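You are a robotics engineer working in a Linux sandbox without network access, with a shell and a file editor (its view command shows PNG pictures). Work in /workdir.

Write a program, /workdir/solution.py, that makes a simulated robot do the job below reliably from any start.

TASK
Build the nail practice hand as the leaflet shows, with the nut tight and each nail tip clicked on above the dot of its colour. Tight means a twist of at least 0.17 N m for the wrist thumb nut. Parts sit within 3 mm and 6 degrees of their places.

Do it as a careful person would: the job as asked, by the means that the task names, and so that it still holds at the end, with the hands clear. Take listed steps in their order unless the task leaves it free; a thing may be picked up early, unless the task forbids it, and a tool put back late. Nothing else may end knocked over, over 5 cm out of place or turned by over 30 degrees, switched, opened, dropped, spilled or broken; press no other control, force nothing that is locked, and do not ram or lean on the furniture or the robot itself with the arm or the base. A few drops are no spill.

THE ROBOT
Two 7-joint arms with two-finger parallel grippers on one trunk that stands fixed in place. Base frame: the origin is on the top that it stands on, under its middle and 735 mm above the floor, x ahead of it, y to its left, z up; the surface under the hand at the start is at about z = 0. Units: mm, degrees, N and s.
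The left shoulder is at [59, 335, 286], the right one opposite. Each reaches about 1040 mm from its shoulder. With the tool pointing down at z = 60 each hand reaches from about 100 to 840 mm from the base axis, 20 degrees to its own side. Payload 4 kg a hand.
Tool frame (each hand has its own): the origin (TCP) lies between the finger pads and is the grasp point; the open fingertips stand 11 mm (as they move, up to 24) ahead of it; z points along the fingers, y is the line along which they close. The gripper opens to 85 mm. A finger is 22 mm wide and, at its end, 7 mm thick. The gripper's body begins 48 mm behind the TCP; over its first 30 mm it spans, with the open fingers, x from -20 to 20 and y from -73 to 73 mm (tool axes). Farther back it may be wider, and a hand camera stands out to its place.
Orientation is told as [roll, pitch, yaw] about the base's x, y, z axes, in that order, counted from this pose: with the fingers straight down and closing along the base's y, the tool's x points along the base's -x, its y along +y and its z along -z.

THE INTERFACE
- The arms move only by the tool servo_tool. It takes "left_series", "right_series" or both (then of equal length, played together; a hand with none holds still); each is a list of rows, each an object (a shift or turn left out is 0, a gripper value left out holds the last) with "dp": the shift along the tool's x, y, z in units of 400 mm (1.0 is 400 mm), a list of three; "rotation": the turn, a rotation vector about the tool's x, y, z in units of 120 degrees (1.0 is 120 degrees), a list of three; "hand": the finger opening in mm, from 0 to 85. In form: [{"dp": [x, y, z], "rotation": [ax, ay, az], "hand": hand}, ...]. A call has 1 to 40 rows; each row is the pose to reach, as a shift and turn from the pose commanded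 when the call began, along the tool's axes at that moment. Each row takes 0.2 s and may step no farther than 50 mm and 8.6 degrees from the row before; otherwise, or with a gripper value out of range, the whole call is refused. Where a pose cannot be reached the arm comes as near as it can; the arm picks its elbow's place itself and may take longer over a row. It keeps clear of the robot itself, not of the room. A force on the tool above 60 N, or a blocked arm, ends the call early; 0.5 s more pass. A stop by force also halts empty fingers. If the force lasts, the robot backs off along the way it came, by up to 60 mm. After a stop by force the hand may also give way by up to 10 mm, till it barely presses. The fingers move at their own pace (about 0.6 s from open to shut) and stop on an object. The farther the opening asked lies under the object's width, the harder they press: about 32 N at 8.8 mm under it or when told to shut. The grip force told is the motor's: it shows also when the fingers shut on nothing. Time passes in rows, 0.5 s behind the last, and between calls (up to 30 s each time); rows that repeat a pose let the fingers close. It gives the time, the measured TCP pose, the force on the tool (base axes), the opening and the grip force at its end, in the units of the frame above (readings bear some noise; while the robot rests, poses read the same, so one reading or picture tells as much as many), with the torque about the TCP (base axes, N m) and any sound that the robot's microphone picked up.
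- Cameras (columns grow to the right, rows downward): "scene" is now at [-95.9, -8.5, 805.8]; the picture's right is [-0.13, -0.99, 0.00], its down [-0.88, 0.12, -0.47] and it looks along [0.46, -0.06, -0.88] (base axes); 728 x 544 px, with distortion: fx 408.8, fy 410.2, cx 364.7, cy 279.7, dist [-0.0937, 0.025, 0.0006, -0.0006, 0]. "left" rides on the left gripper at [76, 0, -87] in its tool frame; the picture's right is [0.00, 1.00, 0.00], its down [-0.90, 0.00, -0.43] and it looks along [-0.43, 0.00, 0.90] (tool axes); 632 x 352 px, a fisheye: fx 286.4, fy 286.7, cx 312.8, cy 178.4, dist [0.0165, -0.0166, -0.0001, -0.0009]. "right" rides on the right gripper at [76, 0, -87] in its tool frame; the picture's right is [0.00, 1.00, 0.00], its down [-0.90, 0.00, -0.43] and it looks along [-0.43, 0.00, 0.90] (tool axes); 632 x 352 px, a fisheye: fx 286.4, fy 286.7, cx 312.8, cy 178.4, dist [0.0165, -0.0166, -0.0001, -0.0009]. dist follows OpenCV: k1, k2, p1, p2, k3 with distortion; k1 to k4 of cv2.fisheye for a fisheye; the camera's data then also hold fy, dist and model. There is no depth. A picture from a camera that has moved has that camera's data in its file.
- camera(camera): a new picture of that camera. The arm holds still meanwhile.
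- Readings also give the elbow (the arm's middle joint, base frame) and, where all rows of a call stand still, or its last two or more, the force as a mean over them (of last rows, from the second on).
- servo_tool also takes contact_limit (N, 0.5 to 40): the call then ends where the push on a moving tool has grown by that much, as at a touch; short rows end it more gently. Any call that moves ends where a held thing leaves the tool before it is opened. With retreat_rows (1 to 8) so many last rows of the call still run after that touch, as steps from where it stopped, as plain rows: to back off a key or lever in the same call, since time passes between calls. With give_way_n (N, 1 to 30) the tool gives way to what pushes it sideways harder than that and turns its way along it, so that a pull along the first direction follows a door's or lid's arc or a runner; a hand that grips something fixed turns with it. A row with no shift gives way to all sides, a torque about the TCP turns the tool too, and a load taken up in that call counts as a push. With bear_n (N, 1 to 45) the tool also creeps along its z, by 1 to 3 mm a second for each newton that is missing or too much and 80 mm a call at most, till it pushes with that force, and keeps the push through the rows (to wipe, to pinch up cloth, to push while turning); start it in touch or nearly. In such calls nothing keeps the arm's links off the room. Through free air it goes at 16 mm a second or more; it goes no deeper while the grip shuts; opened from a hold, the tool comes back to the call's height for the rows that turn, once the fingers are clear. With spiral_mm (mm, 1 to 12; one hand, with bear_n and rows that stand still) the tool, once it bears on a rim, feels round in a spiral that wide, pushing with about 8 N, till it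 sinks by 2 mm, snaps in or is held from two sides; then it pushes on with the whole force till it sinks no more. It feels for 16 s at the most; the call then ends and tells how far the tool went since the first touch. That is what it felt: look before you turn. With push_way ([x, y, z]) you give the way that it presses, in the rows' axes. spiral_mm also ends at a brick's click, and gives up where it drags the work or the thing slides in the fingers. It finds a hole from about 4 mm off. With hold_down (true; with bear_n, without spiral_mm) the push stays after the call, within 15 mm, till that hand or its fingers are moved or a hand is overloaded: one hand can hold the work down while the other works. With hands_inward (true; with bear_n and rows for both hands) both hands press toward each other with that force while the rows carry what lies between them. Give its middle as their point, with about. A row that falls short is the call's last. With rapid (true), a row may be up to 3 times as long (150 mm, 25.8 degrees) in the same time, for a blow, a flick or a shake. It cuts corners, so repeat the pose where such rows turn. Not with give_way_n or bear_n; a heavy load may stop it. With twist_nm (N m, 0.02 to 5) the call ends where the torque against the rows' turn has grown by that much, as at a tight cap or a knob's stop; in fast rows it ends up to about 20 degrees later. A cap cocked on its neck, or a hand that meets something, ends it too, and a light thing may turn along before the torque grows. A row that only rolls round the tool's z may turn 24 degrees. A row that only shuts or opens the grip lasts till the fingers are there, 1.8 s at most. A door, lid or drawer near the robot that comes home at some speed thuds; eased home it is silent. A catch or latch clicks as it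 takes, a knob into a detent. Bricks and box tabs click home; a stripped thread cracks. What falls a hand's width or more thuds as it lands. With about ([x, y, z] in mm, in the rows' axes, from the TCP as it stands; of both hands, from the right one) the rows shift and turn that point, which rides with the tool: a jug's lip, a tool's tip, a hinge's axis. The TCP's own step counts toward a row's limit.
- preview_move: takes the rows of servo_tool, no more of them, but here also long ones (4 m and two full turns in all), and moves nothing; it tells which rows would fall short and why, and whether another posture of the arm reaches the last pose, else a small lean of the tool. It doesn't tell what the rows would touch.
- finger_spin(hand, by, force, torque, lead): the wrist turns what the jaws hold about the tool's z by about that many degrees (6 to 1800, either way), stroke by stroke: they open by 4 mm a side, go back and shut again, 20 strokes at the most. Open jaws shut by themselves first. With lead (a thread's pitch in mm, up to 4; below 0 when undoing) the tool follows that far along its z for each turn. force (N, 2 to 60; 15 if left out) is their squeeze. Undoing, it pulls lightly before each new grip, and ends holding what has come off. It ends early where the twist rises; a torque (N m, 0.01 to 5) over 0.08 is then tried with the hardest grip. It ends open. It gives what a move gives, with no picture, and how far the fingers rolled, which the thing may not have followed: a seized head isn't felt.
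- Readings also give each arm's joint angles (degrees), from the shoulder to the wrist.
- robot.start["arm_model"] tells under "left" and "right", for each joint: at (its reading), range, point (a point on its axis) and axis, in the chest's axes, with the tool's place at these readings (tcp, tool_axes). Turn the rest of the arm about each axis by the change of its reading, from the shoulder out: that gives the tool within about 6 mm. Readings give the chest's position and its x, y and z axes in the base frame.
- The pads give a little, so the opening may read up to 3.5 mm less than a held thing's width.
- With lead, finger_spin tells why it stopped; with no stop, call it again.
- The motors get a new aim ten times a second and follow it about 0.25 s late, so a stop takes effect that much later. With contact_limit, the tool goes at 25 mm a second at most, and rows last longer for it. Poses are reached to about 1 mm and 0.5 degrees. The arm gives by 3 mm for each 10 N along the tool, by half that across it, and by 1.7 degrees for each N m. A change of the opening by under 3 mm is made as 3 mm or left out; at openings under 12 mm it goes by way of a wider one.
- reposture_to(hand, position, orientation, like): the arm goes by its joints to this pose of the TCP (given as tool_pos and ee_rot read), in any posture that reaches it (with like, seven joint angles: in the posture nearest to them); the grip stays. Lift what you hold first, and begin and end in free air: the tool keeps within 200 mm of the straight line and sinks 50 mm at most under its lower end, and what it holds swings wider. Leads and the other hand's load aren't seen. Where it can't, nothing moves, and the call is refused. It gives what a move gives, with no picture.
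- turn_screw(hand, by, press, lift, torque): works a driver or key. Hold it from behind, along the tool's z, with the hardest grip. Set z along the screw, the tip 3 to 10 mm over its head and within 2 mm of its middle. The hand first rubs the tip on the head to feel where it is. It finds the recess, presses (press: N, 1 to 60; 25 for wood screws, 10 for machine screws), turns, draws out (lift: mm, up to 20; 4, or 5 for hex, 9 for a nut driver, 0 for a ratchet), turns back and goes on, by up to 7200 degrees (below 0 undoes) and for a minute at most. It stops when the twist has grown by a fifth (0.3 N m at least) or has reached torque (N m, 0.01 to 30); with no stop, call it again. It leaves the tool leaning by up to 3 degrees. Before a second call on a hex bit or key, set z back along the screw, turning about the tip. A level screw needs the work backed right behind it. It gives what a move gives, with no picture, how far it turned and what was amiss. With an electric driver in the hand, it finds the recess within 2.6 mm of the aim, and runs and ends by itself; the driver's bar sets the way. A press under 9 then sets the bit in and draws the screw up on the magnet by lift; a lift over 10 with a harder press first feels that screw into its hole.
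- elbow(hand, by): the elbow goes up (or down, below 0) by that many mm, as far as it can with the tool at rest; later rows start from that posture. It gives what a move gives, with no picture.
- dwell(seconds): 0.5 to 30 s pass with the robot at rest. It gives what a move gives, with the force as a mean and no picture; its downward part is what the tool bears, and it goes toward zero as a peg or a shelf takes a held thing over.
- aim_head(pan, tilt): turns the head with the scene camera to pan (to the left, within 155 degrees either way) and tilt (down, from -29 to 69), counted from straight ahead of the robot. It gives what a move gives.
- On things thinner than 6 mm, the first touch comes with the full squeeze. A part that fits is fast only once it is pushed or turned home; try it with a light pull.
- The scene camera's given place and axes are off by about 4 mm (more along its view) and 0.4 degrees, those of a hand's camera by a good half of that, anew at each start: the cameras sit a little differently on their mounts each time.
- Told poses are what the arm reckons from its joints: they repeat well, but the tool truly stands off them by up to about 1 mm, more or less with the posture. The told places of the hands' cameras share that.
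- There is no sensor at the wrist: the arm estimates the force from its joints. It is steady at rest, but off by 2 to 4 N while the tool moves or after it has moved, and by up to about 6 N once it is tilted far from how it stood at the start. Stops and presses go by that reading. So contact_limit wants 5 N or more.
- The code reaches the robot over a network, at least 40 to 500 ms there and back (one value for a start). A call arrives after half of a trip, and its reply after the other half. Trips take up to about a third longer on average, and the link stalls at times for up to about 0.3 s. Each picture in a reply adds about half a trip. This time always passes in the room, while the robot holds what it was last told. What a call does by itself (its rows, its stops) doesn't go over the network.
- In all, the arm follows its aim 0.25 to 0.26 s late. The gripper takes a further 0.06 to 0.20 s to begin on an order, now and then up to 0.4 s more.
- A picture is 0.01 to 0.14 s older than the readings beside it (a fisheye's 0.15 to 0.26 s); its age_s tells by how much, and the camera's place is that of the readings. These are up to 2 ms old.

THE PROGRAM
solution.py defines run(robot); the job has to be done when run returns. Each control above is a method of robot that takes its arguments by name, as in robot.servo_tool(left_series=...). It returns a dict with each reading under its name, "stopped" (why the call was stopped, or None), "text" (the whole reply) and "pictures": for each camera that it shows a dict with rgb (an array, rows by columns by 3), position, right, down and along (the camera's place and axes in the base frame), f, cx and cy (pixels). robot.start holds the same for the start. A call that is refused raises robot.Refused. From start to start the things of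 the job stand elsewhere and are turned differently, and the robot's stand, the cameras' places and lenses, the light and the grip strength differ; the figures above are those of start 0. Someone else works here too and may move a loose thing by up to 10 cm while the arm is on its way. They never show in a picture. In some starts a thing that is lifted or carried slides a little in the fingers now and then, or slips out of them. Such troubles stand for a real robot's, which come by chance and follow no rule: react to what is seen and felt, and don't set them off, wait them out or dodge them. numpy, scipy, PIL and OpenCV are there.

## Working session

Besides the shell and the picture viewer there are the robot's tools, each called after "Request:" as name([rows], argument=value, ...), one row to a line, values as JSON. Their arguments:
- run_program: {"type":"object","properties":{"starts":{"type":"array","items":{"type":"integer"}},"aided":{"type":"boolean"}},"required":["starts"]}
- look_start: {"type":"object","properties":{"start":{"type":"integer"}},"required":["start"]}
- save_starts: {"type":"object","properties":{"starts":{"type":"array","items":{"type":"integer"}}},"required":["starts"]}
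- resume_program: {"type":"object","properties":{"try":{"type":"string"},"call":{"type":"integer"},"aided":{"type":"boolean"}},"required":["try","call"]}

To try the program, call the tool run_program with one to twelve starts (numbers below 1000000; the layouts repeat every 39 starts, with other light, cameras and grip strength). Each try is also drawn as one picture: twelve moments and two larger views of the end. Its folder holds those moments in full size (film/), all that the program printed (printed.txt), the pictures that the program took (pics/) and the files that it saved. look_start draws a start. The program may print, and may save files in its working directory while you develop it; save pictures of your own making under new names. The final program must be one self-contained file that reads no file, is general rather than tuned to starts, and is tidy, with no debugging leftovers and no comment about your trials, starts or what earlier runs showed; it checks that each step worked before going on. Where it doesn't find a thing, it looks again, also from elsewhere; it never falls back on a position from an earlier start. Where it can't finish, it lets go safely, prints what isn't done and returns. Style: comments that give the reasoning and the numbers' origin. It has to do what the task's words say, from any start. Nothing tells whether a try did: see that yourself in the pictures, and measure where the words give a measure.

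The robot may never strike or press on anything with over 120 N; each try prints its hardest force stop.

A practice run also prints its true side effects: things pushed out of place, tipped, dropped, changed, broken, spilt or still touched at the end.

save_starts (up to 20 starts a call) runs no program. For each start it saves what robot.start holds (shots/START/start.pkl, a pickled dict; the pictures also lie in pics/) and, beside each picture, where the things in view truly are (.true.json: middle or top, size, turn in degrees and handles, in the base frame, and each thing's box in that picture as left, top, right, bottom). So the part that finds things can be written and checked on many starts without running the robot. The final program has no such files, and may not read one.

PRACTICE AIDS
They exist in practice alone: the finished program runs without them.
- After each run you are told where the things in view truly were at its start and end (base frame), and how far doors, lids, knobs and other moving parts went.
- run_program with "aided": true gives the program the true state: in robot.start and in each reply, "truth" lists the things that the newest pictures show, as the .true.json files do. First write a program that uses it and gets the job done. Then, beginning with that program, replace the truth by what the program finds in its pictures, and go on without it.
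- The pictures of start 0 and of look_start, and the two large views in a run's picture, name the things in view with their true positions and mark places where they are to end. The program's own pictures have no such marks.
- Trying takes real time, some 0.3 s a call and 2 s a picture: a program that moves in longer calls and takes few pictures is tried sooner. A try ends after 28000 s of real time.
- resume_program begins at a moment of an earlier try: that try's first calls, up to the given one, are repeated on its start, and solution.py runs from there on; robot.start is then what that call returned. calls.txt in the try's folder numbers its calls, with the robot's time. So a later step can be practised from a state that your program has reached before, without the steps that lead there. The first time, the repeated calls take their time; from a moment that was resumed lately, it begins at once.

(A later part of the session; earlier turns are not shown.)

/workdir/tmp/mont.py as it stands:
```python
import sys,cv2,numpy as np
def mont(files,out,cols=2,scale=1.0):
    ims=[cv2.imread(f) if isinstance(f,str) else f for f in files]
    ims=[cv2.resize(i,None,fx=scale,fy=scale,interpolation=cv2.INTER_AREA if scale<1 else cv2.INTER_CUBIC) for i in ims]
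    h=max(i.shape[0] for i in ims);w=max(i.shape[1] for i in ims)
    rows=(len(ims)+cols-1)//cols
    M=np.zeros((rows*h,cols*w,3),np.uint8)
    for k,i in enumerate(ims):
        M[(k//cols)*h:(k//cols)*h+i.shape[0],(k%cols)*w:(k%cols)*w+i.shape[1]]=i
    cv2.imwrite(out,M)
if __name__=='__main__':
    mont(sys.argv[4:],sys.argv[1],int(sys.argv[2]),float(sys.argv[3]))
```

```bash
cd /workdir && cat src/40_arm.py
```

```text
# --------------------------------------------------------------------------
# The arms: reach, clearance and moves
# --------------------------------------------------------------------------
SIDES = {"left": 1, "right": -1}
SHOULDER = np.array([60.0, 330.0, 285.7])  # the left one; these lengths are those of arm_model
UPPER_ARM, FOREARM, WRIST_TO_TCP = 420.8, 314.3, 309.5
JOINT_RANGE = np.array([175, 126, 175, 145, 175, 117, 175])
# Shoulder to wrist: the elbow's stops allow 243 to 735 mm; the rest is room for corrections.
NEAREST, FARTHEST = 256.0, 724.0
SWIVELS = np.arange(-45.0, 61.0, 7.5)  # of the elbow round the shoulder-wrist line, outward from on top
CAMERA_ON_TOOL = np.array([76.0, 0.0, -87.0])
JAW_WIDTH, JAW_THICK, WIDE_OPEN = 22.0, 7.0, 85.0
SIDE_LIMIT = 790.0  # no part of an arm goes farther sideways: a wall may stand at the table's end


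def fingertip_reach(opening):
    """How far the fingertips stand ahead of the TCP (measured by touching the table)."""
    return np.interp(opening, [0, 15, 25, 40, 60, 74, 85], [24.0, 24.0, 23.6, 22.3, 18.5, 14.6, 10.6])


def gripper_balls(opening):
    """Balls (x, y, z, radius) that cover the gripper behind its pads, its cameras and the wrist."""
    y = opening / 2 + 10
    return np.array([(0, y, -15, 17), (0, -y, -15, 17), (0, 50, -58, 25), (0, -50, -58, 25),
                     (0, 46, -90, 24), (0, -46, -90, 24), (0, 0, -100, 42), (-38, 0, -140, 26),
                     (82, 0, -105, 27), (65, 25, -155, 35), (65, -25, -155, 35),
                     (0, 0, -170, 50), (0, 0, -235, 50), (0, 0, -300, 52)], float)


def shoulder_of(side):
    return SHOULDER * (1, SIDES[side], 1)


def wrist_of(tool):
    return tool.p - WRIST_TO_TCP * tool.R[:, 2]


def best_posture(side, tool):
    """(discomfort, joint angles, elbow) of the easiest posture for a tool pose, or None.

    The links' small sideways offsets are left out, which is good to a degree or two.
    """
    sign, shoulder, wrist = SIDES[side], shoulder_of(side), wrist_of(tool)
    span = np.linalg.norm(wrist - shoulder)
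    if not NEAREST <= span <= FARTHEST:
        return None
    axis = (wrist - shoulder) / span
    along = (UPPER_ARM ** 2 - FOREARM ** 2 + span ** 2) / (2 * span)
    top = UP - axis[2] * axis
    top /= np.linalg.norm(top) + 1e-9
    swivel = np.radians(SWIVELS)[:, None]
    elbows = shoulder + along * axis + np.sqrt(UPPER_ARM ** 2 - along ** 2) * (
        np.cos(swivel) * top + np.sin(swivel) * sign * np.cross(top, axis))
    # Each pair of joints points the next link; the later links are then told in that link's axes.
    links = np.stack([elbows - shoulder, wrist - elbows, np.tile(tool.R[:, 2], (len(elbows), 1)),
                      np.tile(-tool.R[:, 0], (len(elbows), 1))])
    joints = []
    for k in range(3):
        x, y, z = links[..., 0], links[..., 1], links[..., 2]
        swing, bend = np.arctan2(y[k], x[k]), np.arctan2(np.hypot(x[k], y[k]), z[k])
        if k == 2:  # a nearly straight wrist bends the other way rather than swing half round
            other_way = (np.abs(swing) > np.pi / 2) & (bend < np.radians(45))
            swing, bend = np.where(other_way, swing - np.sign(swing) * np.pi, swing), np.where(other_way, -bend, bend)
        x, y = np.cos(swing) * x + np.sin(swing) * y, np.cos(swing) * y - np.sin(swing) * x
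        links = np.stack([np.cos(bend) * x - np.sin(bend) * z, y, np.cos(bend) * z + np.sin(bend) * x], -1)
        joints += [swing * (sign if k else -sign), bend]
    joints.append(sign * np.arctan2(links[3, :, 1], links[3, :, 0]))
    joints = np.degrees(joints).T
    room = JOINT_RANGE - np.abs(joints)
    cost = (np.abs(SWIVELS - 12) / 15 + np.maximum(25 - room[:, [0, 2, 4, 6]], 0).sum(1) / 5
            + np.maximum(10 - room[:, 5], 0) / 2 + np.maximum(15 - np.abs(joints[:, 5]), 0) / 8)
    cost[room[:, [0, 1, 2, 4, 5, 6]].min(1) < 4] = np.inf
    k = np.argmin(cost)
    if np.isinf(cost[k]):
        return None
    return cost[k] + max(span - 690, 0) / 10 + max(290 - span, 0) / 10, joints[k], elbows[k]


class Arm:
    """One arm. Every move is reckoned from the measured pose, so errors don't add up."""

    def __init__(self, cell, side):
        self.cell, self.robot, self.side = cell, cell.robot, side
        self.mount = np.zeros(6)  # the hand camera's true place and turn against the told ones

    def reading(self, name):
        return np.array(self.cell.readings[f"{self.side}_{name}"], float)

    @property
    def pose(self):
        turn = Rotation.from_euler("xyz", self.reading("ee_rot"), degrees=True).as_matrix()
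        return Pose(self.reading("tool_pos"), turn @ FINGERS_DOWN)

    @property
    def opening(self):
        return float(self.reading("opening"))

    def discomfort(self, tool, opening=WIDE_OPEN, margin=8.0):
        """How awkward a pose is; infinite where it is out of reach or too near something."""
        posture = best_posture(self.side, tool)
        if posture is None:
            return np.inf
        cost, _, elbow = posture
        wrist, shoulder = wrist_of(tool), shoulder_of(self.side)
        hand = gripper_balls(opening)
        links = [wrist + (elbow - wrist) * k / 4 for k in (1, 2, 3, 4)]
        links += [elbow + (shoulder - elbow) * k / 5 for k in (1, 2, 3)]
        centres = np.vstack([tool.out(hand[:, :3]), links])
        gaps = self.cell.distance_to_obstacles(centres, self.side) - np.r_[hand[:, 3], [52.0] * len(links)]
        own_base = post_distance(centres[:len(hand)], shoulder[:2], 52.0, shoulder[2] + 50) - hand[:, 3]
        gap = min(gaps.min(), own_base.min())
        return np.inf if gap < margin else cost + max(30 - gap, 0) / 10

    def follow(self, poses, opening=None, **options):
        """Go through the poses, one row each. Gives the reason for a stop, or None."""
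        start = self.pose
        rows = []
        for pose in poses:
            step = start.inverse() * pose
            rows.append({"dp": list(step.p / 400.0),
                         "rotation": list(Rotation.from_matrix(step.R).as_rotvec(degrees=True) / 120.0)})
            if opening is not None:
                rows[-1]["hand"] = float(opening)
        return self.cell.call("servo_tool", **{f"{self.side}_series": rows}, **options)["stopped"]

    def line(self, goal, step=40.0, rest=0, **options):
        """A straight move in rows of at most `step` mm and 7 degrees, then `rest` rows of standing still."""
        start = self.pose
        way = start.step_to(goal)
        count = int(np.clip(np.ceil(max(np.linalg.norm(way[:3]) / step, np.linalg.norm(way[3:]) / 7)), 1, 40 - rest))
        return self.follow([start.nudged(way * (k + 1) / count) for k in range(count)] + [goal] * rest, **options)

    def settle(self, goal, within=0.2):
        """Repeat a small move until the joints tell that the pose is reached."""
        for _ in range(4):
            way = self.pose.step_to(goal)
            if np.linalg.norm(way[:3]) < within and np.linalg.norm(way[3:]) < within:
                return
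            self.line(goal, step=15.0, rest=1)

    def set_jaws(self, opening):
        if abs(self.opening - opening) > 1.5:
            self.follow([self.pose] * 3, opening=opening)

    def route(self, goal, opening, carry_height):
        """Rows to the goal that lead up, across and down again, as low as is safe; None if there are none."""
        start, posture = self.pose, best_posture(self.side, goal)
        if posture is None:
            return None
        shoulder = shoulder_of(self.side)
        (heading0, lean0), (heading1, lean1) = heading_and_lean(start), heading_and_lean(goal)
        wrist0, wrist1 = wrist_of(start) - shoulder, wrist_of(goal) - shoulder
        swing = wrap(bearing(wrist1) - bearing(wrist0))
        # The last joint can't turn right round, so it decides which way the hand turns.
        turn = swing - SIDES[self.side] * (posture[1][6] - self.reading("joint angles")[6])
        turn += wrap(heading1 - heading0 - turn)
        count = int(max(np.linalg.norm(goal.p - start.p) / 30, abs(turn) / 6.5 + abs(lean1 - lean0) / 6.5)) + 1
        radii = np.linalg.norm(wrist0[:2]), np.linalg.norm(wrist1[:2])
        for lift, arc, bulge in itertools.product((0, 20, 40, 60, 90, 130, 190, 260), (False, True), (0, 60, -60, 150)):
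            if bulge and not arc:
                continue
            floor = min(start.p[2], goal.p[2]) + lift
            z0, z1 = max(start.p[2], floor), max(goal.p[2], floor)
            across = []
            for s in np.linspace(0, 1, count + 1):
                pose = tool_pose(start.p + s * (goal.p - start.p), heading0 + s * turn, lean0 + s * (lean1 - lean0))
                if arc:  # the wrist circles round the shoulder, which keeps it within reach
                    radius = radii[0] + s * (radii[1] - radii[0]) + bulge * np.sin(np.pi * s)
                    pose.p = shoulder + radius * toward(bearing(wrist0) + s * swing) + WRIST_TO_TCP * pose.R[:, 2]
                pose.p[2] = z0 + s * (z1 - z0)
                across.append(pose)
            if self.cell.passes_over(across, carry_height) and all(
                    np.isfinite(self.discomfort(pose, opening, margin=5.0)) for pose in across[1:]):
                corners = [start] + across + [goal]
                rows = []
                for a, b in zip(corners, corners[1:]):
                    way = a.step_to(b)
                    parts = int(np.ceil(max(np.linalg.norm(way[:3]) / 40, np.linalg.norm(way[3:]) / 8) - 0.01))
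                    rows += [a.nudged(way * (k + 1) / parts) for k in range(parts)]
                return rows
        return None

    def travel(self, goal, opening=None, carry_height=30.0):
        """Go anywhere. `carry_height` is how far the fingertips or a held thing hang under the TCP."""
        rows = self.route(goal, self.opening if opening is None else opening, carry_height)
        if rows is not None:
            for k in range(0, len(rows), 20):
                stopped = self.follow(rows[k:k + 20], opening=opening)
                if stopped:
                    raise Trouble(f"the {self.side} arm was stopped on its way: {stopped}")
                if np.linalg.norm(self.pose.p - rows[k:k + 20][-1].p) > 8:
                    break
        way = self.pose.step_to(goal)
        cramped = (JOINT_RANGE - np.abs(self.reading("joint angles")))[[0, 2, 4, 5, 6]].min() < 4
        if cramped or np.linalg.norm(way[:3]) > 8 or np.linalg.norm(way[3:]) > 3:
            self.swing_to(goal)
            if opening is not None:
                self.set_jaws(opening)
        elif np.linalg.norm(way[:3]) > 2 or np.linalg.norm(way[3:]) > 1:
            self.line(goal)

    def swing_to(self, goal):
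        """Change the posture by the joints, high enough that the tool's dip of 50 mm meets nothing."""
        print("swing", self.side, self.pose.p, goal.p, self.reading("joint angles"))  # DEV
        self.line(self.pose.raised(max(170 - self.pose.p[2], 0)))
        above = goal.raised(max(170 - goal.p[2], 0))
        posture = best_posture(self.side, above) or best_posture(self.side, goal)
        angles = Rotation.from_matrix(goal.R @ FINGERS_DOWN).as_euler("xyz", degrees=True)
        like = {} if posture is None else {"like": list(posture[1])}
        self.cell.call("reposture_to", hand=self.side, position=list(above.p), orientation=list(angles), **like)
        self.line(goal)
        if np.linalg.norm(self.pose.p - goal.p) > 8:
            raise Trouble(f"the {self.side} arm can't get to {goal.p.round()}")

    def park(self):
        """Fold up high over its own base: out of the other arm's way and of the head's view."""
        outward = 60.0 * SIDES[self.side]
        place = shoulder_of(self.side) + 200 * toward(outward)
        goal = tool_pose((place[0], place[1], 430.0), outward - 90.0 * SIDES[self.side])
        if np.linalg.norm(self.pose.p - goal.p) > 20:
            self.travel(goal)
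```

```bash
cd /workdir && cat dev/collect.py dev/geo.py
```

```text
import pickle,time
class Cell:
    def __init__(s,robot):
        s.robot=robot;s.readings=robot.start;s.T={};s.note(robot.start);s.log=[]
        s.arms={k:Arm(s,k) for k in SIDES}
    def note(s,r):
        tr=r.get('truth') or []
        for t in tr:
            n=t['name']
            if n=='practice finger':
                c=np.array(t['centre']); ks=[k for k in (n+'0',n+'1') if k in s.T]
                d=[np.linalg.norm(c-s.T[k]['centre']) for k in ks]
                n=ks[int(np.argmin(d))] if len(ks)==2 or (ks and min(d)<3) else n+str(len(ks))
            s.T[n]=t
    def pose(s,n):
        t=s.T[n];return flat(t['centre'][0],t['centre'][1],t['foot_top_z'][0],t['yaw'])
    def call(s,name,**kw):
        r=getattr(s.robot,name)(**kw)
        if 'left_tool_pos' in r: s.readings=r
        return r
    def distance_to_obstacles(s,P,side):
        q=s.pose('practice hand leaflet').into(P)
        leaf=np.maximum(box_distance(q,(-210,-96,-100),(210,100,265)),(-q[:,1]-96+q[:,2]*170/265)*-0.842)
        o=shoulder_of('left' if side=='right' else 'right')
        return np.min([leaf,P[:,2]+8,SIDE_LIMIT-np.abs(P[:,1]),post_distance(P,(0,0),53,62),box_distance(P,(-60,-28,60),(79,28,114)),box_distance(P,(-150,-25,100),(15,25,900)),post_distance(P,o[:2],75,760)],0)
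    def passes_over(s,poses,h):
        P=np.array([p.p for p in poses])
        return np.linalg.norm(P[0]-P[-1])<20 or (P[1:-1,2]-h>70).all()
    def pic(s,cam,tag):
        r=s.robot.camera(camera=cam);s.note(r)
        P=dict(r['pictures'][cam]);P['png']=cv2.imencode('.png',P.pop('rgb'))[1]
        s.log.append(dict(cam=cam,tag=tag,P=P,truth=r['truth'],world=dict(s.T),read={k:v for k,v in s.readings.items() if k not in('text','pictures','truth','arm_model')}))
def viewpose(arm,target,dist,headings,opening,off=20):
    best=(np.inf,None)
    for h in headings:
        for lean in(-15,0,10,20,30,45):
          for ang in(0,15,30,45):
            t=tool_pose((0,0,0),h,lean)
            # ray from the camera to the target: ang out from vertical toward heading, or back
            for sg in((1,) if ang==0 else (1,-1)):
                a=sg*ang; inpic=lean-a  # angle from tool z toward the jaws
                if not 8<=inpic<=30: continue
                ray=np.sin(np.radians(a))*toward(h)-np.cos(np.radians(a))*UP
                t2=t.shifted(target-ray*dist-t.R@CAMERA_ON_TOOL)
                if t2.p[2]<60: continue
                c=arm.discomfort(t2,opening)+ang/5+abs(inpic-off)/10+abs(wrap(h-heading_and_lean(arm.pose)[0]))/200
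                if c<best[0]: best=(c,t2)
    return best
def run(robot):
    c=Cell(robot);rng=np.random.default_rng(int(abs(robot.start['left_tool_pos'][0])*10))
    t0=time.time()
    for a in c.arms.values(): a.park()
    c.pic('scene','scene')
    rest=c.pose('practice hand rest')
    names=[n for n in c.T if any(k in n for k in('piece','nail tip','finger','thumb')) and 'tray' not in n]
    H=range(0,360,30)
    def cost(a,n): return viewpose(a,c.pose(n).p,150,H,85)[0]
    who={n:min(c.arms,key=lambda k:cost(c.arms[k],n)+(1.5 if (k=='left')!=('piece' in n or 'nut' in n) else 0)) for n in names}
    for side,a in c.arms.items():
        def go(target,dist,hs,tag,opening=85):
            k,t=viewpose(a,np.array(target),dist,hs,opening)
            if t is None: k,t=viewpose(a,np.array(target),dist,H,opening)
            if t is None: print('no view',tag);return
            try: a.travel(t,opening)
            except (Trouble,robot.Refused) as e: print('trouble',tag,e);return
            a.follow([a.pose]*1); c.pic(side,tag)
            print(tag,side,np.round(a.pose.step_to(t),1),a.reading('joint angles').round(),best_posture(side,t)[1].round(),a.reading('elbow')[2])
        h0=bearing(rest.p-shoulder_of(side))
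        for h in(h0-80,h0+80): go(rest.out((0,-30,14)),230,[h-15,h,h+15],'rest')
        tray='palm parts tray' if side=='left' else 'finger parts tray'
        mine=[n for n in names if who[n]==side]
        if mine: go(np.mean([c.pose(n).p for n in mine],0),260,H,'survey')
        for n in mine:
            if 'finger' in n and rng.random()<.4: continue
            y=c.pose(n).yaw
            go(c.pose(n).p+[*rng.normal(0,4,2),8],150 if 'nail' not in n else 135,[y+90,y-90],n)
        if side=='right' and rng.random()<2:
            g=tool_pose(a.pose.p+[0,0,30],*heading_and_lean(a.pose));a.line(g)
            for k in range(3):
                g=g.shifted(rng.normal(0,8,3)*[1,1,0]);a.line(g);e=[a.pose.step_to(g)]
                for j in range(3): a.line(g,rest=1);e.append(a.pose.step_to(g))
                a.line(g.raised(-10),step=3);e.append(a.pose.step_to(g.raised(-10)))
                print('settle',' | '.join(' '.join(f'{v:.1f}' for v in x) for x in e))
        a.park()
    print('real',time.time()-t0)
    pickle.dump(c.log,open('log.pkl','wb'))
import numpy as np, cv2, pickle, sys
from scipy.spatial.transform import Rotation as Rot
sys.path.insert(0,'/workdir/tmp')
from mont import mont
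class Cam:
    def __init__(s,P,cal=None):
        s.P=P; s.rgb=P['rgb']; s.c=np.array(P['position'],float)
        M=np.array([P['right'],P['down'],P['along']],float).T
        u,_,v=np.linalg.svd(M); s.R=u@v
        if cal is not None:
            s.c=s.c+s.R@cal[:3]; s.R=s.R@Rot.from_rotvec(cal[3:6],degrees=True).as_matrix()
        s.fx,s.fy,s.cx,s.cy,s.k=P['f'],P['fy'],P['cx'],P['cy'],np.array(P['dist'])
        if cal is not None and len(cal)>6:
            s.fx*=1+cal[6]; s.fy*=1+cal[6]
        if cal is not None and len(cal)>7:
            s.cx+=cal[7]; s.cy+=cal[8]; s.k=s.k+[cal[9],0,0,0]
    def proj(s,X):
        q=(np.asarray(X,float)-s.c)@s.R
        if s.P['model']=='fisheye':
            r=np.hypot(q[...,0],q[...,1])+1e-9; th=np.arctan2(r,q[...,2]); t2=th*th; k=s.k
            d=th*(1+t2*(k[0]+t2*(k[1]+t2*(k[2]+t2*k[3]))))/r
            return np.stack([s.fx*q[...,0]*d+s.cx,s.fy*q[...,1]*d+s.cy],-1)
        x=q[...,0]/q[...,2];y=q[...,1]/q[...,2];r2=x*x+y*y;k=s.k
        g=1+r2*(k[0]+r2*(k[1]+r2*k[4]))
        return np.stack([s.fx*(x*g+2*k[2]*x*y+k[3]*(r2+2*x*x))+s.cx,s.fy*(y*g+k[2]*(r2+2*y*y)+2*k[3]*x*y)+s.cy],-1)
    def ray(s,uv):
        uv=np.asarray(uv,float); x=(uv[...,0]-s.cx)/s.fx;y=(uv[...,1]-s.cy)/s.fy
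        d=np.hypot(x,y)+1e-12; th=d.copy();k=s.k
        for _ in range(8):
            t2=th*th; th=d/(1+t2*(k[0]+t2*(k[1]+t2*(k[2]+t2*k[3]))))
        q=np.stack([x/d*np.sin(th),y/d*np.sin(th),np.cos(th)],-1)
        return q@s.R.T
    def hit(s,uv,z):
        r=s.ray(uv); return s.c+r*((z-s.c[2])/r[...,2])[...,None]
    def ortho(s,c,yaw,z,w,h,res):
        # picture: right=local x, up=local y
        a=np.radians(yaw); ex=np.array([np.cos(a),np.sin(a),0]);ey=np.array([-np.sin(a),np.cos(a),0])
        xs=(np.arange(int(w/res))+.5)*res-w/2; ys=h/2-(np.arange(int(h/res))+.5)*res
        X=np.array([c[0],c[1],z])+xs[None,:,None]*ex+ys[:,None,None]*ey
        uv=s.proj(X).astype(np.float32)
        return cv2.remap(s.rgb,uv[...,0],uv[...,1],cv2.INTER_CUBIC)
def grid(im,w,h,res,step=10,x0=0,y0=0):
    im=im.copy()
    for x in np.arange(np.ceil((x0-w/2)/step)*step,x0+w/2,step):
        u=int(round((x-x0+w/2)/res-.5)); im[::3,u:u+1]=(0,0,255); cv2.putText(im,str(int(x)),(u+2,12),0,.4,(0,0,255),1)
    for y in np.arange(np.ceil((y0-h/2)/step)*step,y0+h/2,step):
        v=int(round((h/2-y+y0)/res-.5)); im[v:v+1,::3]=(0,0,255); cv2.putText(im,str(int(y)),(2,v-2),0,.4,(0,0,255),1)
    return im
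def bgr(i): return np.ascontiguousarray(i[...,::-1])
```

Request:
run_program(starts=[1,0], aided=true)

```text
start 1: the program ran to its end; ended at 135 s after 85 calls; force stops 0; side effects: none; picture: runs/008_start1/film.png
truly, at the start (base frame, mm): practice hand rest middle [335.0, 223.0, 31.0], turned -87.0 degrees; palm piece middle [419.0, 439.0, 16.0], turned -93.0 degrees; practice thumb middle [402.0, -134.0, 12.0], turned -90.0 degrees; practice finger middle [411.0, 13.0, 12.0], turned -90.0 degrees; practice long finger middle [418.0, -85.0, 12.0], turned -90.0 degrees; practice finger middle [390.0, -197.0, 12.0], turned -72.0 degrees; practice little finger middle [404.0, -36.0, 12.0], turned -90.0 degrees; hand back piece middle [425.0, 569.0, 10.0], turned -93.0 degrees; red nail tip middle [294.0, -15.0, 8.0], turned 106.0 degrees; white nail tip middle [247.0, -231.0, 4.0], turned 59.0 degrees; pink nail tip middle [281.0, -85.0, 8.0], turned -10.0 degrees; purple nail tip middle [232.0, 34.0, 4.0], turned 27.0 degrees; teal nail tip middle [310.0, -258.0, 4.0], turned 178.0 degrees; wrist thumb nut middle [318.0, 626.0, 11.0], turned 116.0 degrees; practice hand leaflet middle [652.0, 290.0, 133.0], turned -91.0 degrees; finger parts tray middle [385.0, -85.0, 5.0], turned -90.0 degrees
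truly, at the end (base frame, mm): practice hand rest middle [335.0, 223.0, 31.0], turned -87.0 degrees; palm piece middle [419.0, 439.0, 16.0], turned -93.0 degrees; practice thumb middle [402.0, -134.0, 12.0], turned -90.0 degrees; practice finger middle [411.0, 13.0, 12.0], turned -90.0 degrees; practice long finger middle [418.0, -85.0, 12.0], turned -90.0 degrees; practice finger middle [390.0, -197.0, 12.0], turned -72.0 degrees; practice little finger middle [404.0, -36.0, 12.0], turned -90.0 degrees; hand back piece middle [425.0, 569.0, 10.0], turned -93.0 degrees; red nail tip middle [294.0, -15.0, 8.0], turned 106.0 degrees; white nail tip middle [247.0, -231.0, 4.0], turned 59.0 degrees; pink nail tip middle [281.0, -85.0, 8.0], turned -10.0 degrees; purple nail tip middle [232.0, 34.0, 4.0], turned 27.0 degrees; teal nail tip middle [310.0, -258.0, 4.0], turned 178.0 degrees; wrist thumb nut middle [318.0, 626.0, 11.0], turned 116.0 degrees
28. -32. 138.  49.  13. -22.] 667.1
hand back piece left [-0.8 -0.2 -0.6 -0.2 -0.2  0.2] [-32.  30.  16. 125. -39.  24.  84.] [-64.  33. -28. 124.  22.  20.  24.] 648.9
wrist thumb nut left [ 0.4 -0.7  1.1  0.2  0.2 -0.1] [-43.  27.  20. 134. -51.  19.  82.] [-81.  29. -31. 133.  40.  15.  -9.] 658.9
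rest right [-0.3  0.4 -0.2  0.2 -0.1 -0. ] [ -80.  -53. -125.   72.  -34.   69.  -50.] [ 66.  45. -21.  73.  27.  65. -94.] 533.9
rest right [ 0.2  0.3 -0.5 -0.1 -0.1  0.3] [-115.  -45. -152.   79.  -45.   65.  105.] [ 41.  44. -21.  80.  -6.  52.  77.] 581.1
survey right [-0.9 -1.  -0.8  0.1 -0.3 -0.2] [-139.  -26. -142.  114.  -39.   61.  140.] [-10.  25. -35. 116.  -8.  46. 103.] 663.0
swing right [ 468.3 -137.7   63.1] [ 467.34144705 -136.81713863   63.12446399] [-148.6  -43.4 -161.6   94.1  -18.7   55.   175.5]
practice thumb right [ 0.1 -0.6  0.2 -0.2 -0.2 -0.2] [  8.  46. -24.  93.  15.  54. 143.] [  9.  44. -21.  94.  13.  54. 145.] 583.0
practice long finger right [-0.3 -0.1 -0.2  0.1  0.1  0.4] [ 14.  48. -23.  86.  14.  58. 140.] [ 16.  47. -20.  86.  12.  57. 142.] 566.9
practice finger1 right [ 0.1  0.1  0.4 -0.2 -0.2 -0.1] [  4.  44. -27.  99.  21.  53. 158.] [ -5.  47. -42.  99.  33.  58. 147.] 592.1
practice little finger right [-0.1  0.3  0.1 -0.1  0.2 -0.1] [ 19.  49. -23.  85.  14.  58. 135.] [ 21.  48. -20.  85.  11.  58. 138.] 564.0
red nail tip right [ 0.6 -0.2 -0.2  0.1 -0.3  0.1] [ 54.  32.  -6. 122.  40.  20. 101.] [ 38.  34. -27. 123.  61.  29.  81.] 645.0
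white nail tip right [-0.5  1.5  0.7  0.1  0.  -0.1] [ 43.  27.  21. 140. -15.  30.  21.] [  4.  29. -31. 140.  25.  33. -27.] 660.0
pink nail tip right [ 0.2 -0.6 -0.6 -0.  -0.  -0.2] [ 61.  32.  11. 120.   2.  41.  28.] [ 34.  35. -26. 120.  29.  47.  -1.] 640.0
purple nail tip right [ 0.3 -0.1 -0.7 -0.   0.   0.1] [ 72.  38.   4. 108.  12.  46.  38.] [ 54.  40. -23. 107.  33.  52.  19.] 617.9
teal nail tip right [ 0.3  0.1  0.5 -0.2  0.   0. ] [ 41.  27.  18. 138.  13.  23.  52.] [  4.  30. -30. 138.  50.  36.  10.] 659.9
settle 0.7 0.2 0.9 -0.0 -0.1 0.0 | -0.8 -0.4 -0.1 0.0 -0.0 0.1 | 0.2 -0.2 0.0 0.0 0.0 0.0 | 0.2 -0.2 0.0 0.0 0.0 0.0 | 0.1 1.1 -0.1 -0.0 -0.1 0.0
settle -0.9 -1.2 -0.1 0.4 0.1 0.1 | 0.5 0.2 0.3 0.0 -0.0 0.1 | 0.5 0.2 0.3 0.0 -0.0 -0.5 | -0.6 0.2 0.1 0.0 -0.0 0.1 | 0.2 0.3 -0.5 -0.0 -0.1 0.1
settle 0.1 -0.5 0.1 0.0 -0.0 0.1 | -0.0 0.4 -0.4 0.0 -0.0 0.1 | -0.0 0.3 -0.4 0.0 0.0 0.0 | -0.2 -0.8 0.8 -0.1 0.0 -0.4 | -0.2 -0.1 -0.2 -0.1 0.0 0.1
real 112.28762912750244

start 0: the program ran to its end; ended at 167 s after 89 calls; force stops 0; side effects: none; picture: runs/008_start0/film.png
truly, at the start (base frame, mm): practice hand rest middle [547.0, 73.0, 31.0], turned -86.0 degrees; palm piece middle [790.0, -15.0, 16.0], turned 170.0 degrees; practice thumb middle [301.0, 24.0, 12.0], turned 91.0 degrees; practice finger middle [373.0, -43.0, 12.0], turned 169.0 degrees; practice long finger middle [265.0, -68.0, 12.0], turned -180.0 degrees; practice finger middle [190.0, -102.0, 12.0], turned 92.0 degrees; practice little finger middle [314.0, -54.0, 12.0], turned 180.0 degrees; hand back piece middle [924.0, -53.0, 10.0], turned 19.0 degrees; red nail tip middle [378.0, 30.0, 8.0], turned 172.0 degrees; white nail tip middle [377.0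, 115.0, 4.0], turned -143.0 degrees; pink nail tip middle [164.0, 57.0, 8.0], turned 152.0 degrees; purple nail tip middle [104.0, 101.0, 4.0], turned -108.0 degrees; teal nail tip middle [91.0, 27.0, 4.0], turned -79.0 degrees; wrist thumb nut middle [798.0, 84.0, 11.0], turned -77.0 degrees; practice hand leaflet middle [499.0, -314.0, 133.0], turned 178.0 degrees; finger parts tray middle [265.0, -35.0, 5.0], turned -180.0 degrees
truly, at the end (base frame, mm): practice hand rest middle [547.0, 73.0, 31.0], turned -86.0 degrees; palm piece middle [790.0, -15.0, 16.0], turned 170.0 degrees; practice thumb middle [301.0, 24.0, 12.0], turned 91.0 degrees; practice finger middle [373.0, -43.0, 12.0], turned 169.0 degrees; practice long finger middle [265.0, -68.0, 12.0], turned -180.0 degrees; practice finger middle [190.0, -102.0, 12.0], turned 92.0 degrees; practice little finger middle [314.0, -54.0, 12.0], turned 180.0 degrees; hand back piece middle [924.0, -53.0, 10.0], turned 19.0 degrees; red nail tip middle [378.0, 30.0, 8.0], turned 172.0 degrees; white nail tip middle [377.0, 115.0, 4.0], turned -143.0 degrees; pink nail tip middle [164.0, 57.0, 8.0], turned 152.0 degrees; purple nail tip middle [104.0, 101.0, 4.0], turned -108.0 degrees; teal nail tip middle [91.0, 27.0, 4.0], turned -79.0 degrees; wrist thumb nut middle [798.0, 84.0, 11.0], turned -77.0 degrees; lip balm box middle [130.0, -590.0, 229.0], turned 180.0 degrees; lavender oil bottle middle [210.0, -590.0, 236.0], turned 180.0 degrees
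 2.6  0.  -0.4 -0.1] [ 28.  68.  12.  36. -13.  67.  10.] [ 20.  69. -16.  36.  15.  67.   0.] 440.1
no view hand back piece
no view teal nail tip
wrist thumb nut left [-0.2 -0.1 -0.1  0.   0.  -0.2] [ 31.  65.  24.  44. -17.  65. -29.] [ 18.  65. -16.  44.  23.  65. -46.] 459.0
rest right [ 0.3 -0.1 -0.8 -0.   0.1 -0.1] [ -95.  -66. -101.   75.  -50.   71.  -42.] [  44.   46.  -20.   76.   39.   64. -103.] 452.9
rest right [ 0.5 -0.  -0.  -0.2  0.  -0.3] [-136.  -48. -144.   77.  -50.   69.  109.] [ 16.  45. -21.  78.  -6.  53.  77.] 567.0
survey right [-0.5 -0.9 -0.7  0.2 -0.   0.2] [-107.  -17. -137.  128.  -49.   39.   97.] [  3.  18. -48. 130.  -1.  23.  44.] 686.9
practice thumb right [ 0.3  0.2  0.2  0.1  0.  -0.1] [ -75.  -45. -123.  117.  -48.   39.  -18.] [  51.   35.  -26.  119.   45.   35. -111.] 580.1
practice long finger right [-0.2  0.  -0.3 -0.1  0.1  0.1] [ -81.  -54. -114.  108.  -47.   62. -103.] [  71.   37.   12.  109.   -4.   44. -148.] 529.0
practice finger1 right [-0.4  0.1 -0.4  0.2  0.   0.1] [-127.  -30. -162.  126.  -24.   36.  166.] [ 23.  32. -28. 126.  13.  33. 121.] 650.0
practice little finger right [-0.6  0.5 -0.4 -0.2  0.3 -0.3] [ -84.  -64. -104.  100.  -55.   73.  -95.] [  65.   40.   12.  101.   -2.   48. -144.] 467.2
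red nail tip right [-0.1  0.   0.6  0.1 -0.  -0.1] [ -98.  -59. -110.  105.  -78.   67.  -80.] [  36.   38.  -12.  107.   -4.   24. -140.] 499.9
white nail tip right [ 0.1 -0.4 -0.2  0.  -0.   0.4] [-102.  -60. -119.   87.  -69.   75.  -55.] [  37.   47.  -20.   88.    0.   42. -104.] 490.0
swing right [176.6  85.1  64.6] [177.24958799  85.23179742  64.54813005] [-103.9  -31.  -176.1  123.     5.    11.6  163.7]
trouble pink nail tip it found no way there; nothing moved
purple nail tip right [-0.3  0.2 -0.6  0.  -0.1 -0. ] [ -70.  -43. -130.  117.  -70.   46.  -74.] [  70.   34.  -13.  118.   -7.   17. -134.] 590.0
settle -0.1 -0.1 0.5 0.1 0.1 0.0 | -0.2 0.1 -0.6 0.0 -0.1 -0.0 | 0.8 0.1 0.8 0.0 -0.1 -0.0 | -0.4 0.3 -0.6 0.0 -0.1 -0.0 | 0.1 0.1 -0.2 0.0 -0.1 -0.0
settle -0.2 0.2 0.6 -0.3 0.3 0.0 | 0.7 -0.3 -0.7 -0.2 0.3 0.0 | -0.5 -0.1 0.4 0.2 -0.2 0.0 | -0.4 -0.2 0.3 0.2 -0.2 0.0 | -0.1 -0.1 0.0 -0.2 0.3 -0.1
settle 0.2 0.8 -0.1 -0.1 -0.3 -0.0 | 0.1 -0.4 0.1 0.0 -0.2 -0.0 | 0.2 -0.3 0.1 0.2 0.3 -0.0 | 0.2 -0.3 0.1 0.1 0.3 -0.0 | -0.4 0.3 -1.0 0.1 -0.3 -0.1
swing right [ 161. -503.  430.] [ 160.         -503.20508076  430.        ] [-122.7   43.9 -140.1   95.5   29.9  117.4   18.7]
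real 135.72762489318848
```

```bash
cd /workdir && cat runs/008_start1/printed.txt; echo; cat runs/008_start0/printed.txt; cat runs/008_start0/calls.txt | head -100; ls runs/008_start0
```

```text
rest left [-0.4  0.5 -0.6 -0.1  0.2  0.2] [-27.  16. -23. 132. -20.  40. 122.] [-43.  19. -44. 133. -10.  38. 110.] 690.0
rest left [-0.7 -0.5 -0.5  0.  -0.1 -0.1] [116.  29.  82. 138. -17.  35. -66.] [  16.   17.  -49.  137.   45.   49. -144.] 650.0
survey left [ 0.4 -0.3  0.6 -0.2 -0.  -0.1] [ -5.   9.  34. 137. -26.  17.  32.] [-86.  14. -60. 136.  39.  21. -36.] 700.9
palm piece left [ 0.5  0.5  0.   0.2 -0.1  0. ] [-20.  25.   8. 138. -43.  12.  71.] [-50.  28. -32. 138.  49.  13. -22.] 667.1
hand back piece left [-0.8 -0.2 -0.6 -0.2 -0.2  0.2] [-32.  30.  16. 125. -39.  24.  84.] [-64.  33. -28. 124.  22.  20.  24.] 648.9
wrist thumb nut left [ 0.4 -0.7  1.1  0.2  0.2 -0.1] [-43.  27.  20. 134. -51.  19.  82.] [-81.  29. -31. 133.  40.  15.  -9.] 658.9
rest right [-0.3  0.4 -0.2  0.2 -0.1 -0. ] [ -80.  -53. -125.   72.  -34.   69.  -50.] [ 66.  45. -21.  73.  27.  65. -94.] 533.9
rest right [ 0.2  0.3 -0.5 -0.1 -0.1  0.3] [-115.  -45. -152.   79.  -45.   65.  105.] [ 41.  44. -21.  80.  -6.  52.  77.] 581.1
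survey right [-0.9 -1.  -0.8  0.1 -0.3 -0.2] [-139.  -26. -142.  114.  -39.   61.  140.] [-10.  25. -35. 116.  -8.  46. 103.] 663.0
swing right [ 468.3 -137.7   63.1] [ 467.34144705 -136.81713863   63.12446399] [-148.6  -43.4 -161.6   94.1  -18.7   55.   175.5]
practice thumb right [ 0.1 -0.6  0.2 -0.2 -0.2 -0.2] [  8.  46. -24.  93.  15.  54. 143.] [  9.  44. -21.  94.  13.  54. 145.] 583.0
practice long finger right [-0.3 -0.1 -0.2  0.1  0.1  0.4] [ 14.  48. -23.  86.  14.  58. 140.] [ 16.  47. -20.  86.  12.  57. 142.] 566.9
practice finger1 right [ 0.1  0.1  0.4 -0.2 -0.2 -0.1] [  4.  44. -27.  99.  21.  53. 158.] [ -5.  47. -42.  99.  33.  58. 147.] 592.1
practice little finger right [-0.1  0.3  0.1 -0.1  0.2 -0.1] [ 19.  49. -23.  85.  14.  58. 135.] [ 21.  48. -20.  85.  11.  58. 138.] 564.0
red nail tip right [ 0.6 -0.2 -0.2  0.1 -0.3  0.1] [ 54.  32.  -6. 122.  40.  20. 101.] [ 38.  34. -27. 123.  61.  29.  81.] 645.0
white nail tip right [-0.5  1.5  0.7  0.1  0.  -0.1] [ 43.  27.  21. 140. -15.  30.  21.] [  4.  29. -31. 140.  25.  33. -27.] 660.0
pink nail tip right [ 0.2 -0.6 -0.6 -0.  -0.  -0.2] [ 61.  32.  11. 120.   2.  41.  28.] [ 34.  35. -26. 120.  29.  47.  -1.] 640.0
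purple nail tip right [ 0.3 -0.1 -0.7 -0.   0.   0.1] [ 72.  38.   4. 108.  12.  46.  38.] [ 54.  40. -23. 107.  33.  52.  19.] 617.9
teal nail tip right [ 0.3  0.1  0.5 -0.2  0.   0. ] [ 41.  27.  18. 138.  13.  23.  52.] [  4.  30. -30. 138.  50.  36.  10.] 659.9
settle 0.7 0.2 0.9 -0.0 -0.1 0.0 | -0.8 -0.4 -0.1 0.0 -0.0 0.1 | 0.2 -0.2 0.0 0.0 0.0 0.0 | 0.2 -0.2 0.0 0.0 0.0 0.0 | 0.1 1.1 -0.1 -0.0 -0.1 0.0
settle -0.9 -1.2 -0.1 0.4 0.1 0.1 | 0.5 0.2 0.3 0.0 -0.0 0.1 | 0.5 0.2 0.3 0.0 -0.0 -0.5 | -0.6 0.2 0.1 0.0 -0.0 0.1 | 0.2 0.3 -0.5 -0.0 -0.1 0.1
settle 0.1 -0.5 0.1 0.0 -0.0 0.1 | -0.0 0.4 -0.4 0.0 -0.0 0.1 | -0.0 0.3 -0.4 0.0 0.0 0.0 | -0.2 -0.8 0.8 -0.1 0.0 -0.4 | -0.2 -0.1 -0.2 -0.1 0.0 0.1
real 112.28762912750244

rest left [ 0.3  0.1  0.5 -0.1  0.  -0. ] [ -6.  39. -32.  95.   0.  45.  74.] [ -2.  37. -25.  96.  -7.  45.  80.] 614.9
rest left [-0.4 -0.1 -0.1 -0.1  0.  -0.2] [ 73.  42.  45.  95. -12.  48. -68.] [  30.   38.  -24.   94.   42.   58. -112.] 598.1
survey left [ 0.3  0.7 -0.1 -0.1 -0.3 -0.3] [ 57.  52.  38.  64. -13.  62. -59.] [ 32.  50. -19.  63.  37.  67. -88.] 540.1
palm piece left [ 0.8 -0.7  2.6  0.  -0.4 -0.1] [ 28.  68.  12.  36. -13.  67.  10.] [ 20.  69. -16.  36.  15.  67.   0.] 440.1
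no view hand back piece
no view teal nail tip
wrist thumb nut left [-0.2 -0.1 -0.1  0.   0.  -0.2] [ 31.  65.  24.  44. -17.  65. -29.] [ 18.  65. -16.  44.  23.  65. -46.] 459.0
rest right [ 0.3 -0.1 -0.8 -0.   0.1 -0.1] [ -95.  -66. -101.   75.  -50.   71.  -42.] [  44.   46.  -20.   76.   39.   64. -103.] 452.9
rest right [ 0.5 -0.  -0.  -0.2  0.  -0.3] [-136.  -48. -144.   77.  -50.   69.  109.] [ 16.  45. -21.  78.  -6.  53.  77.] 567.0
survey right [-0.5 -0.9 -0.7  0.2 -0.   0.2] [-107.  -17. -137.  128.  -49.   39.   97.] [  3.  18. -48. 130.  -1.  23.  44.] 686.9
practice thumb right [ 0.3  0.2  0.2  0.1  0.  -0.1] [ -75.  -45. -123.  117.  -48.   39.  -18.] [  51.   35.  -26.  119.   45.   35. -111.] 580.1
practice long finger right [-0.2  0.  -0.3 -0.1  0.1  0.1] [ -81.  -54. -114.  108.  -47.   62. -103.] [  71.   37.   12.  109.   -4.   44. -148.] 529.0
practice finger1 right [-0.4  0.1 -0.4  0.2  0.   0.1] [-127.  -30. -162.  126.  -24.   36.  166.] [ 23.  32. -28. 126.  13.  33. 121.] 650.0
practice little finger right [-0.6  0.5 -0.4 -0.2  0.3 -0.3] [ -84.  -64. -104.  100.  -55.   73.  -95.] [  65.   40.   12.  101.   -2.   48. -144.] 467.2
red nail tip right [-0.1  0.   0.6  0.1 -0.  -0.1] [ -98.  -59. -110.  105.  -78.   67.  -80.] [  36.   38.  -12.  107.   -4.   24. -140.] 499.9
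white nail tip right [ 0.1 -0.4 -0.2  0.  -0.   0.4] [-102.  -60. -119.   87.  -69.   75.  -55.] [  37.   47.  -20.   88.    0.   42. -104.] 490.0
swing right [176.6  85.1  64.6] [177.24958799  85.23179742  64.54813005] [-103.9  -31.  -176.1  123.     5.    11.6  163.7]
trouble pink nail tip it found no way there; nothing moved
purple nail tip right [-0.3  0.2 -0.6  0.  -0.1 -0. ] [ -70.  -43. -130.  117.  -70.   46.  -74.] [  70.   34.  -13.  118.   -7.   17. -134.] 590.0
settle -0.1 -0.1 0.5 0.1 0.1 0.0 | -0.2 0.1 -0.6 0.0 -0.1 -0.0 | 0.8 0.1 0.8 0.0 -0.1 -0.0 | -0.4 0.3 -0.6 0.0 -0.1 -0.0 | 0.1 0.1 -0.2 0.0 -0.1 -0.0
settle -0.2 0.2 0.6 -0.3 0.3 0.0 | 0.7 -0.3 -0.7 -0.2 0.3 0.0 | -0.5 -0.1 0.4 0.2 -0.2 0.0 | -0.4 -0.2 0.3 0.2 -0.2 0.0 | -0.1 -0.1 0.0 -0.2 0.3 -0.1
settle 0.2 0.8 -0.1 -0.1 -0.3 -0.0 | 0.1 -0.4 0.1 0.0 -0.2 -0.0 | 0.2 -0.3 0.1 0.2 0.3 -0.0 | 0.2 -0.3 0.1 0.1 0.3 -0.0 | -0.4 0.3 -1.0 0.1 -0.3 -0.1
swing right [ 161. -503.  430.] [ 160.         -503.20508076  430.        ] [-122.7   43.9 -140.1   95.5   29.9  117.4   18.7]
real 135.72762489318848
1 4.6 s servo_tool
2 6.0 s servo_tool
3 10.6 s servo_tool
4 11.9 s servo_tool
5 12.0 s camera
6 17.8 s servo_tool
7 18.9 s servo_tool
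8 19.6 s servo_tool
9 19.7 s camera
10 25.1 s servo_tool
11 25.9 s servo_tool
12 26.6 s servo_tool
13 26.7 s camera
14 29.3 s servo_tool
15 30.1 s servo_tool
16 30.1 s camera
17 33.4 s servo_tool
18 34.1 s servo_tool
19 34.9 s servo_tool
20 34.9 s camera
21 38.1 s servo_tool
22 39.6 s servo_tool
23 39.7 s camera
24 44.5 s servo_tool
25 46.8 s servo_tool
26 51.6 s servo_tool
27 53.7 s servo_tool
28 54.5 s servo_tool
29 54.5 s camera
30 59.2 s servo_tool
31 60.0 s servo_tool
32 60.7 s servo_tool
33 60.8 s camera
34 63.5 s servo_tool
35 64.2 s servo_tool
36 64.3 s camera
37 68.3 s servo_tool
38 69.1 s servo_tool
39 69.1 s camera
40 73.2 s servo_tool
41 73.9 s servo_tool
42 74.0 s camera
43 78.6 s servo_tool
44 83.2 s servo_tool
45 84.5 s servo_tool
46 85.3 s servo_tool
47 85.3 s camera
48 90.0 s servo_tool
49 94.6 s servo_tool
50 95.9 s servo_tool
51 96.7 s servo_tool
52 96.7 s camera
53 99.0 s servo_tool
54 99.7 s servo_tool
55 99.8 s camera
56 102.2 s servo_tool
57 103.0 s servo_tool
58 103.0 s camera
59 107.7 s servo_tool
60 112.2 s servo_tool
61 114.4 s servo_tool
62 115.7 s servo_tool
63 120.4 s servo_tool
64 124.9 s servo_tool
65 127.3 s servo_tool
66 128.0 s servo_tool
67 128.1 s camera
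68 128.9 s servo_tool
69 129.7 s servo_tool
70 130.6 s servo_tool
71 131.6 s servo_tool
72 132.5 s servo_tool
73 133.9 s servo_tool
74 134.7 s servo_tool
75 135.6 s servo_tool
76 136.6 s servo_tool
77 137.5 s servo_tool
78 138.9 s servo_tool
79 139.6 s servo_tool
80 140.6 s servo_tool
81 141.5 s servo_tool
82 142.5 s servo_tool
83 143.8 s servo_tool
84 148.6 s servo_tool
85 151.4 s servo_tool
86 152.1 s servo_tool
87 166.4 s reposture_to
88 167.1 s servo_tool
calls.txt
film
film.png
log.pkl
pics
printed.txt
solution.py
```

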